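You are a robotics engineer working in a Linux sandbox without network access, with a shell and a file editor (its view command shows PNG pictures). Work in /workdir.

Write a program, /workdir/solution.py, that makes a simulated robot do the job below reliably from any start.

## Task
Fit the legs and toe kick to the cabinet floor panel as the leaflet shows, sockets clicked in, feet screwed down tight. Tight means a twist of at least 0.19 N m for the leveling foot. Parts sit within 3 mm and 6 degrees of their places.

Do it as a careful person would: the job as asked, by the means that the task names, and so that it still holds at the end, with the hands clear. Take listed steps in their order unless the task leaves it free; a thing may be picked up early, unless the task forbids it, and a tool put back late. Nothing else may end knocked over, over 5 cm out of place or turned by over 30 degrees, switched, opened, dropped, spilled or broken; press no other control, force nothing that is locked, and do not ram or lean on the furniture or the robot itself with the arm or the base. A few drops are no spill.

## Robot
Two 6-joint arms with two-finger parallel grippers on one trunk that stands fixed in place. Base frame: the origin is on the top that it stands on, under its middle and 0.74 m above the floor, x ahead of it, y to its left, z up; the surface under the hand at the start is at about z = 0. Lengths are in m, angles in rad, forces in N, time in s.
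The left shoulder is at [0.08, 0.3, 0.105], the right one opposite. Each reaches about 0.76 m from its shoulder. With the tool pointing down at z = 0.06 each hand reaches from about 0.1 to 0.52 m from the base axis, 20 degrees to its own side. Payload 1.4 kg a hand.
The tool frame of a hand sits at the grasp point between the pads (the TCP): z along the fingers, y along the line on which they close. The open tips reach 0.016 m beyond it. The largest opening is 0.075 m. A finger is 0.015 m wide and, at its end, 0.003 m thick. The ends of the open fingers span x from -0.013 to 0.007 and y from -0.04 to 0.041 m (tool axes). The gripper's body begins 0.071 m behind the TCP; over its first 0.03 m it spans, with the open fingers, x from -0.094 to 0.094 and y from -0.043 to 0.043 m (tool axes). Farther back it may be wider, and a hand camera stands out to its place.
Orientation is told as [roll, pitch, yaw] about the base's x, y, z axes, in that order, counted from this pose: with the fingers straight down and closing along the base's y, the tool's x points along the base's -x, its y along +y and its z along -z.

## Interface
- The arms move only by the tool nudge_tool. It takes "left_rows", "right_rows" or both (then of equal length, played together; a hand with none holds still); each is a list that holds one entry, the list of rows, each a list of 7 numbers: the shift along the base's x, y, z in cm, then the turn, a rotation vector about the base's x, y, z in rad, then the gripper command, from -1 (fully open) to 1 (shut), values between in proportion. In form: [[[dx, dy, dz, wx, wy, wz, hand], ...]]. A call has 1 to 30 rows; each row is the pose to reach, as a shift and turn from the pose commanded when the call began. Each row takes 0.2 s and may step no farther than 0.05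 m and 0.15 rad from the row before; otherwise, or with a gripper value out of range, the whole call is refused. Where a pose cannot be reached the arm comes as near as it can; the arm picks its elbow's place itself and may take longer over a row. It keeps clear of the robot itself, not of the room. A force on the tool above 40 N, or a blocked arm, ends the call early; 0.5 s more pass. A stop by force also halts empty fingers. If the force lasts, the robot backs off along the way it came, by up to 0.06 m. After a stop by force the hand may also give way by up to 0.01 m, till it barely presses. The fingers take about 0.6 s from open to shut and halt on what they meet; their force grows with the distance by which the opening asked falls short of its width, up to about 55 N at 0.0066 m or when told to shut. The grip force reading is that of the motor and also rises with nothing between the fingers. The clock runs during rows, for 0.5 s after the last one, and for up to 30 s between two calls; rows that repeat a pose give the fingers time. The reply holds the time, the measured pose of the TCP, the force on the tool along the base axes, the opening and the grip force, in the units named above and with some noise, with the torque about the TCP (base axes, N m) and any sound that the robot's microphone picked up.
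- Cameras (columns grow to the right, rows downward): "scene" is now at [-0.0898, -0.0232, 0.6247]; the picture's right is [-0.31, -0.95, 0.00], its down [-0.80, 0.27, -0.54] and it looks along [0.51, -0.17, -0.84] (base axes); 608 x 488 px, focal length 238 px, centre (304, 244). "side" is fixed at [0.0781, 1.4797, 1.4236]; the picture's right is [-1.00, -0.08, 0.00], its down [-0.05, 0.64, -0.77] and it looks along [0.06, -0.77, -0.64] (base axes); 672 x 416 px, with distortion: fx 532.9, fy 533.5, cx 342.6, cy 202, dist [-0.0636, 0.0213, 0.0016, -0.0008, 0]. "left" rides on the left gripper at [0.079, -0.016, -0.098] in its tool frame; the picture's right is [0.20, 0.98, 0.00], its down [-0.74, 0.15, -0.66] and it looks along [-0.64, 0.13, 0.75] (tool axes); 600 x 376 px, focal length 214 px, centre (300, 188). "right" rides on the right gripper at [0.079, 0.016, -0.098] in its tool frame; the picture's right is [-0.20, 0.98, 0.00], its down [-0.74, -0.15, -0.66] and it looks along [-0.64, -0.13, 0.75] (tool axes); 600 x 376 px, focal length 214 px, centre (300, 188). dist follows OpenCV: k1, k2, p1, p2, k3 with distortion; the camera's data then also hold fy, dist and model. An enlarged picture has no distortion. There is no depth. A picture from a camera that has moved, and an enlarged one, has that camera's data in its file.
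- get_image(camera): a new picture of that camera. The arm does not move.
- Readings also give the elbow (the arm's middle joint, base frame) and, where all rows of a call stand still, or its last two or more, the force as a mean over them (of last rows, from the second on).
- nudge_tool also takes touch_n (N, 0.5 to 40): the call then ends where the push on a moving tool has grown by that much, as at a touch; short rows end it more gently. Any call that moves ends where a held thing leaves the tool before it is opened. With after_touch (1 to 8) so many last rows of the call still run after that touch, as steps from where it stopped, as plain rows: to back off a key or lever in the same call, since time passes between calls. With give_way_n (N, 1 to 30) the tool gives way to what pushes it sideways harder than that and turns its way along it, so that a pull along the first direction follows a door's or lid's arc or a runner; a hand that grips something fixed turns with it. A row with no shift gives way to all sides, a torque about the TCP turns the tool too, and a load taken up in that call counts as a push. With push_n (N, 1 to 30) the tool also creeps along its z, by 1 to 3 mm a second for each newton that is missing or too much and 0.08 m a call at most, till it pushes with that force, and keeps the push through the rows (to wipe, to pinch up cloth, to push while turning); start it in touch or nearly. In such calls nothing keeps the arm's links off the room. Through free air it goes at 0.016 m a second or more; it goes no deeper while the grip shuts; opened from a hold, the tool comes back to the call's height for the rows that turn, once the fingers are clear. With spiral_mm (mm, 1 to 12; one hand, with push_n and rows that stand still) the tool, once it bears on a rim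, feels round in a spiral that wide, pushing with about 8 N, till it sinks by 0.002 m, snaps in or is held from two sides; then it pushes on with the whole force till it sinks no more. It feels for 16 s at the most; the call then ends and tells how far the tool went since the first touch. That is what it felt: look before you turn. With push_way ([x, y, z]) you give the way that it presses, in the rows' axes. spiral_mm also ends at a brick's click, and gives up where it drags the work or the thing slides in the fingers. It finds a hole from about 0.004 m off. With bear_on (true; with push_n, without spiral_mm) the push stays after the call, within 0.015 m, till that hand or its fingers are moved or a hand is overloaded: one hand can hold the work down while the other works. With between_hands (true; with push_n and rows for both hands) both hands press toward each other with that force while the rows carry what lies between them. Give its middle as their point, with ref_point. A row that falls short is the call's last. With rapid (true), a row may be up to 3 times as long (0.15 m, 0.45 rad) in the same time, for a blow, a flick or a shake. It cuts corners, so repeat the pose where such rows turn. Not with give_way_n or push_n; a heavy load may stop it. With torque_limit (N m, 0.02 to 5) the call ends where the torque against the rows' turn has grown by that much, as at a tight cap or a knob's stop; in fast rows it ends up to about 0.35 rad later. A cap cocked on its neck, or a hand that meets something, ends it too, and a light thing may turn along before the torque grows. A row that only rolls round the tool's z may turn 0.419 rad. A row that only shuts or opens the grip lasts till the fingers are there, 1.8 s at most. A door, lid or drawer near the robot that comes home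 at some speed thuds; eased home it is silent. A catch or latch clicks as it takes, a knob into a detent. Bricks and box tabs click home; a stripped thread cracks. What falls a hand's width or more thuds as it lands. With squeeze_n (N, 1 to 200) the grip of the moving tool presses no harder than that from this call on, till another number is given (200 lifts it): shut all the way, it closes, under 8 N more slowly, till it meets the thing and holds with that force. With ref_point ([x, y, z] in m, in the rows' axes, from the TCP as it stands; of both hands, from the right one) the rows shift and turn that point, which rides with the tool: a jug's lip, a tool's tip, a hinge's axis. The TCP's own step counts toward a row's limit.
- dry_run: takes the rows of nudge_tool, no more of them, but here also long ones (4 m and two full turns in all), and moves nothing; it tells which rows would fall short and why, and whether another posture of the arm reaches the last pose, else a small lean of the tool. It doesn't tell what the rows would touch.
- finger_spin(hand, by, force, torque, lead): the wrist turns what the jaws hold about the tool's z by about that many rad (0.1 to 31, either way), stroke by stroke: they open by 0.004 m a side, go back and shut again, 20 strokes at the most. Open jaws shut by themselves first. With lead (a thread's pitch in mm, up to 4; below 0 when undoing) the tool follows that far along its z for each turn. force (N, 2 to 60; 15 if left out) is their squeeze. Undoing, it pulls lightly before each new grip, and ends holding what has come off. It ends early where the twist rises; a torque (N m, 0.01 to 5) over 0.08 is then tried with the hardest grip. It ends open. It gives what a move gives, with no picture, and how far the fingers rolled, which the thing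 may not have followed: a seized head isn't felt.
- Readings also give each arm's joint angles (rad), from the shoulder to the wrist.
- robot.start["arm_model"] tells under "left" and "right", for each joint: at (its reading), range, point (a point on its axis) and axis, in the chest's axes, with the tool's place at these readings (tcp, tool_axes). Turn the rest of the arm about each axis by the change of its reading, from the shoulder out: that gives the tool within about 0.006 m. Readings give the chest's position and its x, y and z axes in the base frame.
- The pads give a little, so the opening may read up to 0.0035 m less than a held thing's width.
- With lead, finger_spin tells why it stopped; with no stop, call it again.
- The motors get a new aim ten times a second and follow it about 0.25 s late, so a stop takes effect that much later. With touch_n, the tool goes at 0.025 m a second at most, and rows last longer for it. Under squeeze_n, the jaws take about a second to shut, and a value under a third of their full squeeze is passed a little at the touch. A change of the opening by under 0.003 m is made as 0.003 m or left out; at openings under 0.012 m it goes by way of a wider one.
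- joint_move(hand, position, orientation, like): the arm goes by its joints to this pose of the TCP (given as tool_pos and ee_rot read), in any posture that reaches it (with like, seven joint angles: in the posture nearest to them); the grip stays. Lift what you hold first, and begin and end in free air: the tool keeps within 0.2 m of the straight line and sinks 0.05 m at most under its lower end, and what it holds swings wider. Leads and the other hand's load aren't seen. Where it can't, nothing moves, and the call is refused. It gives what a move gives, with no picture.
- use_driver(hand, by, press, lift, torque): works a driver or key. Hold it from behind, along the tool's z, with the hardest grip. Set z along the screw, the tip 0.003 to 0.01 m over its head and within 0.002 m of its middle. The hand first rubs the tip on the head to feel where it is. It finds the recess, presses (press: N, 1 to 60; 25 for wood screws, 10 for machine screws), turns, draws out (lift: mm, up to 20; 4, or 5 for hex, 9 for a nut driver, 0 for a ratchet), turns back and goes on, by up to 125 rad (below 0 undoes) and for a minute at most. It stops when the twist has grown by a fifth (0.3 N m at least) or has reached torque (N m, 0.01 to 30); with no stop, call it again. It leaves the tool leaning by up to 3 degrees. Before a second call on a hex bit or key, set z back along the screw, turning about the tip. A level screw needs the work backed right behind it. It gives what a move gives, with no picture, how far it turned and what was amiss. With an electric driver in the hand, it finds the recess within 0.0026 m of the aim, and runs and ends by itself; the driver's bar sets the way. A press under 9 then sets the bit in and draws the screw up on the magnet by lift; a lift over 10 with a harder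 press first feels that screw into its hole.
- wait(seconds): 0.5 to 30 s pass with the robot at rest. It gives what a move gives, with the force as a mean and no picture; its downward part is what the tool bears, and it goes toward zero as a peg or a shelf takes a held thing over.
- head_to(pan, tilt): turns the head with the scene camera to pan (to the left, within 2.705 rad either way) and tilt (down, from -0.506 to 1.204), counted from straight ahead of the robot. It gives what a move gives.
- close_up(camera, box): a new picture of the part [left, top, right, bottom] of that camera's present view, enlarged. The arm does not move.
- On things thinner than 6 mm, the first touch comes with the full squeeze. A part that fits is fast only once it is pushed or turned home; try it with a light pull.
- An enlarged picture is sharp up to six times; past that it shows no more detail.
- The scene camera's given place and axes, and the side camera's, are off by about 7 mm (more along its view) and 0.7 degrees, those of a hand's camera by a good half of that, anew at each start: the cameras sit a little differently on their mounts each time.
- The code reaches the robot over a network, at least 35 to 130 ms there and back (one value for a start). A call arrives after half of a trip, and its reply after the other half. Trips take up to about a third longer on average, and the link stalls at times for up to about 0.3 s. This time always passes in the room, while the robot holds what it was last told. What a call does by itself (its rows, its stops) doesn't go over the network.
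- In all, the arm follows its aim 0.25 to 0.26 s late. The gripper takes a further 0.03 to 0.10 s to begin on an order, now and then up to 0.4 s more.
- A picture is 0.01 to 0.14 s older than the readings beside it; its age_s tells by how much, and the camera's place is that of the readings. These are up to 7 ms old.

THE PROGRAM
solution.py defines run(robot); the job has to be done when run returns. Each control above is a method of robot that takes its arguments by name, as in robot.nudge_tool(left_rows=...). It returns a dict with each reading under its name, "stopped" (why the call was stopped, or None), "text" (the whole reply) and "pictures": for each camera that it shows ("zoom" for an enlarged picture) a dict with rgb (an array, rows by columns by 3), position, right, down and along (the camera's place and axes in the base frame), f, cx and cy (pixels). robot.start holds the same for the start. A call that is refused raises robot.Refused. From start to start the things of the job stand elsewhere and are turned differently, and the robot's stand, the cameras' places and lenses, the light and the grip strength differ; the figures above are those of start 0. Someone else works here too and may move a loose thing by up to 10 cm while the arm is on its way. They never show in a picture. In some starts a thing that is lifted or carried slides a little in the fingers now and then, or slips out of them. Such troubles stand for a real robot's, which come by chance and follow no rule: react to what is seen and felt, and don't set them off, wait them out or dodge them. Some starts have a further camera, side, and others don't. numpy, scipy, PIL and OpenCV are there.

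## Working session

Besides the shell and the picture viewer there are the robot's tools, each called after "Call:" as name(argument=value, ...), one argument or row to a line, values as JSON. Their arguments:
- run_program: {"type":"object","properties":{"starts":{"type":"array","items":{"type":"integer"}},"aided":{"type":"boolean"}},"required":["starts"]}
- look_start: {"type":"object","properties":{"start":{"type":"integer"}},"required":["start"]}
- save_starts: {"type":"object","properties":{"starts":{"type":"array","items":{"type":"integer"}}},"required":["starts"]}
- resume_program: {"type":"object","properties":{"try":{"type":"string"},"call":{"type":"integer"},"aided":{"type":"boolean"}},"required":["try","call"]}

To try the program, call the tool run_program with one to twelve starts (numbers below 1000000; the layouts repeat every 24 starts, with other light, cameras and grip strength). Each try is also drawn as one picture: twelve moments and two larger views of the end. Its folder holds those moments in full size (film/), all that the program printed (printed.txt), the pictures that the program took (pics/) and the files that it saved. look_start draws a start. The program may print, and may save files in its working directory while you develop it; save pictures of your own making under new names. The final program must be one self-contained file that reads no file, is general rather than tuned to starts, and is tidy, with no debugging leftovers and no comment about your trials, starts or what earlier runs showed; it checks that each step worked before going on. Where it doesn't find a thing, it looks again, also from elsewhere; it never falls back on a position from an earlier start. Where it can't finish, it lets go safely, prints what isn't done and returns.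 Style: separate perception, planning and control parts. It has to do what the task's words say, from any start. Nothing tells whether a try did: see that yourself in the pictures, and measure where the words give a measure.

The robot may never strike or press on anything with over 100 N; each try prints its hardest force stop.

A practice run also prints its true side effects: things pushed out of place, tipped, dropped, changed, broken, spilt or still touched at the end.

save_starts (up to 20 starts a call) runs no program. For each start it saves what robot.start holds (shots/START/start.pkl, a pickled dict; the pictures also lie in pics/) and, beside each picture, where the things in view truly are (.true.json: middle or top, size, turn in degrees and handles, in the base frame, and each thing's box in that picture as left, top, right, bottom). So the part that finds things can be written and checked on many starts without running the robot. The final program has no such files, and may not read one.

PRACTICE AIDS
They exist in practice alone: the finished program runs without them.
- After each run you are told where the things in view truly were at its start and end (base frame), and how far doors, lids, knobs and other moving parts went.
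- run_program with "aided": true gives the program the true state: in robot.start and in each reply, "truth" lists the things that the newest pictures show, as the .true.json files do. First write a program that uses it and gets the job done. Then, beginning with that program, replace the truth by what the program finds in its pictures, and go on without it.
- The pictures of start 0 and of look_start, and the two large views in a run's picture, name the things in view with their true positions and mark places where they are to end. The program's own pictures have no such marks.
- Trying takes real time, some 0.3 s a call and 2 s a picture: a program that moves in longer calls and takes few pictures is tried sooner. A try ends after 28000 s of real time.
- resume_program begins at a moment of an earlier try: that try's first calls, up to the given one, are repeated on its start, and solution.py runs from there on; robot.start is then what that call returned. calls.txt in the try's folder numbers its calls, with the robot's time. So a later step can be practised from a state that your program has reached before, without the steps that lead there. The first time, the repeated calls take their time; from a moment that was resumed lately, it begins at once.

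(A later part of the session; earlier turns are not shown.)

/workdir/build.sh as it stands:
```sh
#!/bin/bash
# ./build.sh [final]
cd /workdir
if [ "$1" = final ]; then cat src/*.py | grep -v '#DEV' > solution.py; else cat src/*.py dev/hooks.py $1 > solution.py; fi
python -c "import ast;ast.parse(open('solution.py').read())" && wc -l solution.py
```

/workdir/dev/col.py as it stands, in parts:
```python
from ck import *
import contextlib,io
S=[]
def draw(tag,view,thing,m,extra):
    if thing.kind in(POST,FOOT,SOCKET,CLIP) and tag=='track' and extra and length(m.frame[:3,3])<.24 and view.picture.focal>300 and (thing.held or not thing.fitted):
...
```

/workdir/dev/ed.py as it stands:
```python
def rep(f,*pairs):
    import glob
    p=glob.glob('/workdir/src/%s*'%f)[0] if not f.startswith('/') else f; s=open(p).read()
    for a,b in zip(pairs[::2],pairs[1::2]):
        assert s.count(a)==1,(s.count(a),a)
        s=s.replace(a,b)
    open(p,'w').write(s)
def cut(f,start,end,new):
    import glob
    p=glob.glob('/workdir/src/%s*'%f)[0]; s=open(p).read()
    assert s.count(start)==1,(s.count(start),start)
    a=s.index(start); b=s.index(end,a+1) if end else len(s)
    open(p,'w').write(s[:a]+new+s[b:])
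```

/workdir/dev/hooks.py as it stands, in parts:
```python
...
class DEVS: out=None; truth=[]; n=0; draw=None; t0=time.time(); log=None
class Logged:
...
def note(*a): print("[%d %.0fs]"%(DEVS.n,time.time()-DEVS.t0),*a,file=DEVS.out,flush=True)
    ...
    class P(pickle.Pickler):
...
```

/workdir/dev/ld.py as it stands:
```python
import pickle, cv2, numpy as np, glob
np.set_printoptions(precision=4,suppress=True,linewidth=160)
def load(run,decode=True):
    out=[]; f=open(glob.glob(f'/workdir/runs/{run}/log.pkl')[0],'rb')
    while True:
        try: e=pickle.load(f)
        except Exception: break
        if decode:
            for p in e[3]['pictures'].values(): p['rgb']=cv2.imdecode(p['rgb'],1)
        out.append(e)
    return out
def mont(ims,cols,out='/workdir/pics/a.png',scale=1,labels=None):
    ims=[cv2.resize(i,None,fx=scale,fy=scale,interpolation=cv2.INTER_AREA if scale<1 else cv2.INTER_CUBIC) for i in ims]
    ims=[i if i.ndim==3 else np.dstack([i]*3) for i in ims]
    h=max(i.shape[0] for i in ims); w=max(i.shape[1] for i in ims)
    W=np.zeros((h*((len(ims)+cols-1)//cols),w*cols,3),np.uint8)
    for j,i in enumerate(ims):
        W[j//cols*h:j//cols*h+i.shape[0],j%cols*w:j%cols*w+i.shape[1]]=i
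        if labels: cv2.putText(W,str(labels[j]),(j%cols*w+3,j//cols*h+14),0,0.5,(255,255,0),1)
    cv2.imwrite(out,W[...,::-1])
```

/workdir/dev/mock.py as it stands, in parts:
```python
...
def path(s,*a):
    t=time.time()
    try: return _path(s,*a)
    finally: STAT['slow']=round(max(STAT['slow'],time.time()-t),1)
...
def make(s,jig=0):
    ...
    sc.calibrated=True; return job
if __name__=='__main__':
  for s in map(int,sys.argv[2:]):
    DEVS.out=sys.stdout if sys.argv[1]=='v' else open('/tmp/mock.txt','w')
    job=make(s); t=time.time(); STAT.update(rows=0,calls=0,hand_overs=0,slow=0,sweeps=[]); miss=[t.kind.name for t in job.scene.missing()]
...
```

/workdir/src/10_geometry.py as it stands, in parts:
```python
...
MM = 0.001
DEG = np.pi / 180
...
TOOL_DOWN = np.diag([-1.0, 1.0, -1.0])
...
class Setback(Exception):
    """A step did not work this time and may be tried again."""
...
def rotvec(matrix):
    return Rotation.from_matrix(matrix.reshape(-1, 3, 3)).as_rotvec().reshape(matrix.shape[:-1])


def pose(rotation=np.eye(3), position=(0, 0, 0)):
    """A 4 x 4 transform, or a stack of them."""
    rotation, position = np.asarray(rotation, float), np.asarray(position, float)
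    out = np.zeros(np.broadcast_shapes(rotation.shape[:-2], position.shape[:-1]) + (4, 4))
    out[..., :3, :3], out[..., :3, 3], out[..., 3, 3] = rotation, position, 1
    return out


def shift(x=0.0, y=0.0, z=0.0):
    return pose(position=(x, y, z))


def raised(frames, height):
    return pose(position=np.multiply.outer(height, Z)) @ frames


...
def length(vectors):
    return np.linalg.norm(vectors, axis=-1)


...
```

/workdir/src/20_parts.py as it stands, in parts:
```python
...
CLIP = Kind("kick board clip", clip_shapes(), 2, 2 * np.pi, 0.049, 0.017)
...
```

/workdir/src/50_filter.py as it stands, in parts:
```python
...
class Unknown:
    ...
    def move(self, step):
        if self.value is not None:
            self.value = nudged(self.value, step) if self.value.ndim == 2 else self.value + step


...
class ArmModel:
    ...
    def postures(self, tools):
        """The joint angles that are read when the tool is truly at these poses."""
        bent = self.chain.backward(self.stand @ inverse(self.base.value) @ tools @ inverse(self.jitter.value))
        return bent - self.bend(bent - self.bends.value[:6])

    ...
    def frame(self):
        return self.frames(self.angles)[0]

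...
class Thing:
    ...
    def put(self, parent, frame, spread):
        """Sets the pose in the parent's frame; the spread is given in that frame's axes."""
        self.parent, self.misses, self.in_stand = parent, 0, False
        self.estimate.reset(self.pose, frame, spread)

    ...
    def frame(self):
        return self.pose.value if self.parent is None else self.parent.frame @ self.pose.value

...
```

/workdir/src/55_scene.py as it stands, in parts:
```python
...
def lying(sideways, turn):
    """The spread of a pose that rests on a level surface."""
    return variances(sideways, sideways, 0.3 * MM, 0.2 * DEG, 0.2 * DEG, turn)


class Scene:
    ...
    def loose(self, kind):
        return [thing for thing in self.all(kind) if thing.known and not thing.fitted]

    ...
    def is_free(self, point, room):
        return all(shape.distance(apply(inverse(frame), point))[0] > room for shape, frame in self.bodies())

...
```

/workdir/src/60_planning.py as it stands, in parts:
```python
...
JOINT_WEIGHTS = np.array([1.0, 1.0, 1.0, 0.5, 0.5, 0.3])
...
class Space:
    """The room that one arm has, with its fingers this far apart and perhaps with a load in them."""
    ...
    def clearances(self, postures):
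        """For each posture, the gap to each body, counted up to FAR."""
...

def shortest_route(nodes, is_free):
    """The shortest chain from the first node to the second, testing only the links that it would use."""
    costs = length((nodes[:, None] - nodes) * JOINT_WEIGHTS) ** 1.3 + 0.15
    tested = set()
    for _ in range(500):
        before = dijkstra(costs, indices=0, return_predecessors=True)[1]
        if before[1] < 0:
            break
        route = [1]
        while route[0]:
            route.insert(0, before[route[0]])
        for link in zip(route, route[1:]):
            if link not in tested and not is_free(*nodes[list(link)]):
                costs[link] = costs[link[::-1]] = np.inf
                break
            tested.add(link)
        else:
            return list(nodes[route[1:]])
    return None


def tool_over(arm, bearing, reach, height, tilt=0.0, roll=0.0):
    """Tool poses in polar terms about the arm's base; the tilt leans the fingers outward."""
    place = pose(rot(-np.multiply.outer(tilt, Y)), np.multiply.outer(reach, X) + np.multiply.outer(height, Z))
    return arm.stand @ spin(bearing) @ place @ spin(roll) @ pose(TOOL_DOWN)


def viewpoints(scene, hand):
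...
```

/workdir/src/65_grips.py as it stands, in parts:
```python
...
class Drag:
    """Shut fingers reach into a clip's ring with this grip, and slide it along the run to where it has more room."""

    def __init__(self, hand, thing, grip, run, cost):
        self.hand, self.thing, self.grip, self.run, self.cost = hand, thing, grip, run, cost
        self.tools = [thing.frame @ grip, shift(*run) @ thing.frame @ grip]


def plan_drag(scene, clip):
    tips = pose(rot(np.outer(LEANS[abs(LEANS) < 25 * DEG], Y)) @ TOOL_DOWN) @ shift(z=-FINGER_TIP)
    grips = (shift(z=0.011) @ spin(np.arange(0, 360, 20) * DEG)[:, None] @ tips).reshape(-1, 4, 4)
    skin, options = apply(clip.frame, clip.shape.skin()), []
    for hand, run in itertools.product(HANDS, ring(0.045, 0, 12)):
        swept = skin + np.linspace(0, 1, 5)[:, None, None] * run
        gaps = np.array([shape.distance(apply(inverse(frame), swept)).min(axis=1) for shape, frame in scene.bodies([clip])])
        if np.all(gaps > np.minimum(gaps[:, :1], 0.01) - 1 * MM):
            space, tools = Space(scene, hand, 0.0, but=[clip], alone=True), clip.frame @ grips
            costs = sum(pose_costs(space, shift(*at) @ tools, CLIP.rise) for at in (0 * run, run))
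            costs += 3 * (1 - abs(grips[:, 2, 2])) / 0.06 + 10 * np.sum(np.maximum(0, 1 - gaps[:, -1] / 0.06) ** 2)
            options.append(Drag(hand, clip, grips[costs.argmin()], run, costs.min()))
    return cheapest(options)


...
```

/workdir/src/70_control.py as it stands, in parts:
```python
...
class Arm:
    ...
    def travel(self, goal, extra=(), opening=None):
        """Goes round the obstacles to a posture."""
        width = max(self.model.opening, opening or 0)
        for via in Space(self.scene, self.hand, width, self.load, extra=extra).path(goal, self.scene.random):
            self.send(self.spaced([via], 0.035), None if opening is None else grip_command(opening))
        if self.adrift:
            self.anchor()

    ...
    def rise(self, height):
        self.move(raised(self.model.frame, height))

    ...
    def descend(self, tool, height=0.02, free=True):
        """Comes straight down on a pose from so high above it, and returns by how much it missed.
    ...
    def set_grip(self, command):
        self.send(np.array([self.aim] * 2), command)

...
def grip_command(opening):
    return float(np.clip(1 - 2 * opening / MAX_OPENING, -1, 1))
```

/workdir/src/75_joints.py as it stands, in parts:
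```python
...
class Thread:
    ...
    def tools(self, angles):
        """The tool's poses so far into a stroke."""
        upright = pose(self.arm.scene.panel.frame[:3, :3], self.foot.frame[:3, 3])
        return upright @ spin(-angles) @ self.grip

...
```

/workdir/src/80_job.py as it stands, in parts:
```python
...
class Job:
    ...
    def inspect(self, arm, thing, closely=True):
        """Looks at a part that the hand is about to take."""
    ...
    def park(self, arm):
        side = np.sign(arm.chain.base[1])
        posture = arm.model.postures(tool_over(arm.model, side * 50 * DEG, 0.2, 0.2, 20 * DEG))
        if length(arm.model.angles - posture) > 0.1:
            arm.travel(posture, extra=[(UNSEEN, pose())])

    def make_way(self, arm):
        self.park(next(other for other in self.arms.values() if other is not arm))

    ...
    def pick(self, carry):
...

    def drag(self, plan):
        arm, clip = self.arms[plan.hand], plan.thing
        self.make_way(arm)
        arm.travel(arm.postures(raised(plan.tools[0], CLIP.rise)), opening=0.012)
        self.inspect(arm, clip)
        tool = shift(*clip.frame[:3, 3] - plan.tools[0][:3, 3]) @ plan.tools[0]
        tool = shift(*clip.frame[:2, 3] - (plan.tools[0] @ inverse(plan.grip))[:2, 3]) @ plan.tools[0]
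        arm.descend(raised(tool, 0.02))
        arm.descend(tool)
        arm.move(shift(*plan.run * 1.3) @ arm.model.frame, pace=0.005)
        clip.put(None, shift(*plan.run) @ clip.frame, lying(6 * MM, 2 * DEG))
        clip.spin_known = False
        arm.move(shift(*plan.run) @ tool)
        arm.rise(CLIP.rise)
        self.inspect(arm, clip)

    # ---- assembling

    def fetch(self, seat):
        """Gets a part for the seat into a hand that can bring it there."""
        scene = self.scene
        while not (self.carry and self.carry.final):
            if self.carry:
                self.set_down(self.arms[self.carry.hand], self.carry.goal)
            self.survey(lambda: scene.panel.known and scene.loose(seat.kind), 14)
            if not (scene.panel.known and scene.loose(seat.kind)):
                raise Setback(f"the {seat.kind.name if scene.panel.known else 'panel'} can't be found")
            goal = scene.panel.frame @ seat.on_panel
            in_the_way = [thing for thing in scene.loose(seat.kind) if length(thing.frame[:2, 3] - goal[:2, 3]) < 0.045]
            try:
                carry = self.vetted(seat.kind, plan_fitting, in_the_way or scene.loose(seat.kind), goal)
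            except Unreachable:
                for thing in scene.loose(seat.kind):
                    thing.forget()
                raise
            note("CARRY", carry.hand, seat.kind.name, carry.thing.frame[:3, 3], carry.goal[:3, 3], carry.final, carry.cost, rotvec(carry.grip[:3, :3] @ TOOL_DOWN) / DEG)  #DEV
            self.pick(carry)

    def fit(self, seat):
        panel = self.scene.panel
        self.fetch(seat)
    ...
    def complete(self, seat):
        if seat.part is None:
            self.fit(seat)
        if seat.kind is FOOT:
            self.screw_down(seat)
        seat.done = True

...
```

```bash
cd /workdir && python - <<'E'
import sys; sys.path.insert(0,'dev')
from ed import *
cut('80','    def drag(self, plan):','    # ---- assembling','''    def drag(self, plan):
        arm, clip = self.arms[plan.hand], plan.thing
        self.make_way(arm)
        arm.set_grip(grip_command(plan.OPENING))
        arm.travel(arm.postures(raised(plan.tools[0], CLIP.rise)))
        self.inspect(arm, clip)
        tool = pose(plan.tools[0][:3, :3], (clip.frame @ plan.grip)[:3, 3])
        arm.descend(raised(tool, 0.02))
        arm.descend(tool)
        arm.move(shift(*1.25 * plan.run) @ tool, pace=0.005)
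        clip.put(None, shift(*plan.run) @ clip.frame, lying(6 * MM, 2 * DEG))
        clip.spin_known = False
        arm.move(shift(*plan.run) @ tool)
        arm.rise(CLIP.rise)
        self.inspect(arm, clip)

''')
rep('65','''has more room."""

''','''has more room."""

    OPENING = 0.012

''','Space(scene, hand, 0.0, but=[clip], alone=True)','Space(scene, hand, Drag.OPENING, but=[clip], alone=True)')
rep('80','''        while not (self.carry and self.carry.final):
            if self.carry:
''','''        for _ in range(6):
            if self.carry and self.carry.final:
                return
            if self.carry:
''','''            note("CARRY",''','''            if isinstance(carry, Drag):
                note("DRAG", carry.hand, carry.thing.frame[:3, 3], carry.run, carry.cost, rotvec(carry.tools[0][:3, :3] @ TOOL_DOWN) / DEG)  #DEV
                self.drag(carry)
                continue
            note("CARRY",''','''            self.pick(carry)

''','''            self.pick(carry)
        raise Setback(f"the {seat.kind.name} gets no nearer to its place")

''')
E
cd dev; python mock.py v 0 | grep -v "pick miss\|gripped\|FITTED" | cut -c1-200
```

```text
[0 0s] mount left 0.8566876071288165
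[0 0s] mount right 0.7738505228708037
[0 1s] CARRY left leg socket [0.268 0.155 0.   ] [ 0.355 -0.035  0.008] True 3.348087868747066 [-1.7453  9.8982 19.949 ]
[0 2s] CARRY right leg socket [0.184 0.14  0.   ] [ 0.355 -0.305  0.008] True 4.198169499870307 [ 7.8522 -7.8522 89.7509]
[0 4s] CARRY left leg socket [0.248 0.296 0.   ] [ 0.225 -0.035  0.008] True 3.311874795845728 [  0.   0. -20.]
[0 5s] CARRY right leg socket [0.146 0.218 0.   ] [ 0.225 -0.305  0.008] True 6.848690351901361 [ 10.468   28.7605 -39.067 ]
[0 6s] CARRY left kick board clip [0.401  0.2745 0.    ] [ 0.355 -0.035  0.022] True 8.37680642150843 [ -1.7453  -9.8982 -19.949 ]
[0 8s] DRAG left [0.3639 0.1333 0.    ] [-0.0225  0.039   0.    ] 2.6260292951926285 [ 0.  0. 27.]
[0 10s] CARRY left kick board clip [0.3414 0.1722 0.    ] [ 0.1  -0.08  0.  ] False 11.704565242202797 [ 0.  0. 20.]
[0 12s] CARRY right kick board clip [ 0.1  -0.08  0.  ] [ 0.355 -0.305  0.022] True 7.043297433060006 [ 0.  0. 20.]
[0 13s] CARRY right leg post [ 0.42  -0.425  0.004] [ 0.355 -0.035  0.022] True 1.34787215871471 [ -3.4905 -19.7957 -19.7957]
[0 14s] CARRY right leg post [ 0.35  -0.425  0.004] [ 0.355 -0.305  0.022] True 1.7779846196472973 [ -3.4905 -19.7957 -19.7957]
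[0 15s] CARRY right leg post [ 0.28  -0.425  0.004] [ 0.225 -0.035  0.022] True 1.4665457534696262 [ -6.9801 -19.1778 -39.5863]
[0 16s] CARRY right leg post [ 0.21  -0.425  0.004] [ 0.225 -0.305  0.022] True 3.738097927514204 [ -2.6179  -9.7703 -29.9231]
[0 16s] CARRY right toe kick board [0.365 0.08  0.004] [ 0.3988 -0.17    0.025 ] True 4.346346701603659 [-15.6935 -15.6935 -89.0025]
[0 21s] CARRY right leveling foot [ 0.275 -0.509  0.   ] [ 0.355 -0.035  0.113] True 2.4897745940886487 [-12.2108 -17.4388 -69.2507]
[0 21s] sweep right 130
[0 22s] CARRY right leveling foot [ 0.387 -0.517  0.   ] [ 0.355 -0.305  0.113] True 2.188447905415936 [-15.6935 -15.6935 -89.0025]
[0 22s] sweep right 140
[0 22s] CARRY right leveling foot [ 0.138 -0.596  0.   ] [ 0.225 -0.035  0.113] True 2.203748500000131 [ -6.9801 -19.1778 -39.5863]
[0 24s] sweep right 140
[0 24s] CARRY right leveling foot [ 0.099 -0.442  0.   ] [ 0.225 -0.305  0.113] True 5.383096049596235 [-15.6935 -15.6935 -89.0025]
[0 25s] sweep right 100
0 [] 15 {'rows': 1466, 'calls': 228, 'hand_overs': 1, 'slow': 3.2, 'sweeps': [130, 140, 140, 100]} 24s
```

```bash
cd /workdir/dev && cat > t2.py <<'E'
from mock import *
import mock,copy
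DEVS.out=open('/tmp/mock.txt','w')
class Got(BaseException): pass
def get(s):
    job=make(s); sc=job.scene
    # put the parts in place directly
    for seat in job.seats[:10]:
        t=sc.loose(seat.kind)[0]; t.put(sc.panel,seat.on_panel,np.zeros((6,6))); t.fitted=t.spin_known=True; seat.part=t; seat.done=True
    for a in job.arms.values(): job.park(a)
    orig=Space.path
    def p(sp,goal,rnd):
        if any(a.load for a in job.arms.values()): raise Got(sp,goal)
        return orig(sp,goal,rnd)
    Space.path=p
    try: job.complete(job.seats[10])
    except Got as g: return job,*g.args
    finally: Space.path=orig
if __name__=='__main__':
  for s in map(int,sys.argv[1:]):
    job,sp,goal=get(s); print(s,job.carry.hand,np.round(rotvec(job.carry.grip[:3,:3]@TOOL_DOWN)/DEG),np.round(sp.arm.angles,2),np.round(goal,2),sp.clearances(np.array([sp.arm.angles,goal])).min(axis=1))
    for k in range(5):
        t=time.time()
        try: r=sp.path(goal,np.random.default_rng(k)); P=np.vstack([np.linspace(a,b,20) for a,b in zip([sp.arm.angles]+r,r)]); print('  ',len(r),'%.1fs'%(time.time()-t),'len %.1f'%length(np.diff(P,axis=0)*JOINT_WEIGHTS).sum(),'mid gap %.3f'%sp.clearances(P[10:-10]).min())
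        except Setback as e: print('   fail %.1fs'%(time.time()-t))
E
python t2.py 0 2 11
```

```text
0 right [-16. -16. -89.] [0.93 0.85 0.65 1.42 1.85 0.9 ] [ 0.31  0.29  1.45  1.29  1.24 -1.24] [0.028 0.019]
   fail 27.8s
   6 2.9s len 2.2 mid gap 0.019
   5 2.2s len 2.3 mid gap 0.023
   fail 27.4s
   4 4.1s len 1.8 mid gap 0.019
2 right [-16. -16. -89.] [0.95 0.46 1.29 1.18 1.85 0.92] [ 0.2   0.07  1.72  1.28  1.23 -1.36] [0.028 0.019]
   4 9.5s len 1.7 mid gap 0.019
   fail 31.6s
   3 5.5s len 1.5 mid gap 0.024
   fail 27.7s
   fail 26.5s
11 left [-16. -16. -89.] [ 0.07 -0.04  1.92  0.92  1.59  0.07] [ 0.63  0.54  1.1   1.29  1.29 -0.91] [0.028 0.019]
   3 4.3s len 1.7 mid gap 0.022
   4 2.8s len 1.5 mid gap 0.019
   4 7.1s len 1.6 mid gap 0.018
   4 4.4s len 1.6 mid gap 0.019
   4 4.8s len 1.6 mid gap 0.020
```

```bash
cd /workdir && python - <<'E'
import sys; sys.path.insert(0,'dev')
from ed import *
cut('60','def shortest_route(','def tool_over(','''def shortest_route(nodes, is_free):
    """A chain of short links from the first node to the second, with its corners cut where they can be.

    Only the links that it would use are tested; nodes whose links turn out blocked are shunned ever more.
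    """
    costs = length((nodes[:, None] - nodes) * JOINT_WEIGHTS) ** 2.5 + 0.02
    link_is_free = functools.cache(lambda a, b: is_free(nodes[a], nodes[b]))
    for _ in range(400):
        before = dijkstra(costs, indices=0, return_predecessors=True)[1]
        if before[1] < 0:
            break
        route = [1]
        while route[0]:
            route.insert(0, before[route[0]])
        blocked = [link for link in zip(route, route[1:]) if not link_is_free(*link)]
        for link in blocked:
            costs[link] = costs[link[::-1]] = np.inf
            costs[:, link] *= 1.3
        if not blocked:
            kept = [0]
            while kept[-1] != 1:
                kept.append(next(node for node in route[::-1] if link_is_free(kept[-1], node)))
            return list(nodes[kept[1:]])
    return None


''')
rep('10','import contextlib\n','import contextlib\nimport functools\n')
E
cd dev; python t2.py 0 2 11
```

```text
0 right [-16. -16. -89.] [0.93 0.85 0.65 1.42 1.85 0.9 ] [ 0.31  0.29  1.45  1.29  1.24 -1.24] [0.028 0.019]
   4 12.1s len 2.7 mid gap 0.024
   7 1.3s len 2.4 mid gap 0.019
   5 2.2s len 2.3 mid gap 0.023
   5 9.5s len 2.2 mid gap 0.022
   6 1.4s len 1.8 mid gap 0.019
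2 right [-16. -16. -89.] [0.95 0.46 1.29 1.18 1.85 0.92] [ 0.2   0.07  1.72  1.28  1.23 -1.36] [0.028 0.019]
   4 1.8s len 1.7 mid gap 0.019
   4 2.0s len 2.0 mid gap 0.019
   4 1.3s len 1.6 mid gap 0.019
   3 12.4s len 1.6 mid gap 0.023
   5 2.6s len 1.7 mid gap 0.018
11 left [-16. -16. -89.] [ 0.07 -0.04  1.92  0.92  1.59  0.07] [ 0.63  0.54  1.1   1.29  1.29 -0.91] [0.028 0.019]
   4 0.9s len 1.7 mid gap 0.020
   3 0.9s len 1.7 mid gap 0.027
   5 0.6s len 1.7 mid gap 0.027
   4 1.1s len 1.6 mid gap 0.019
   4 0.7s len 1.7 mid gap 0.020
```

```bash
cd /workdir && ./build.sh && df -h /workdir | tail -1 && du -sh runs
```

```text
2417 solution.py
/dev/vda        252G  2.5G   79G   4% /
980M	runs
```

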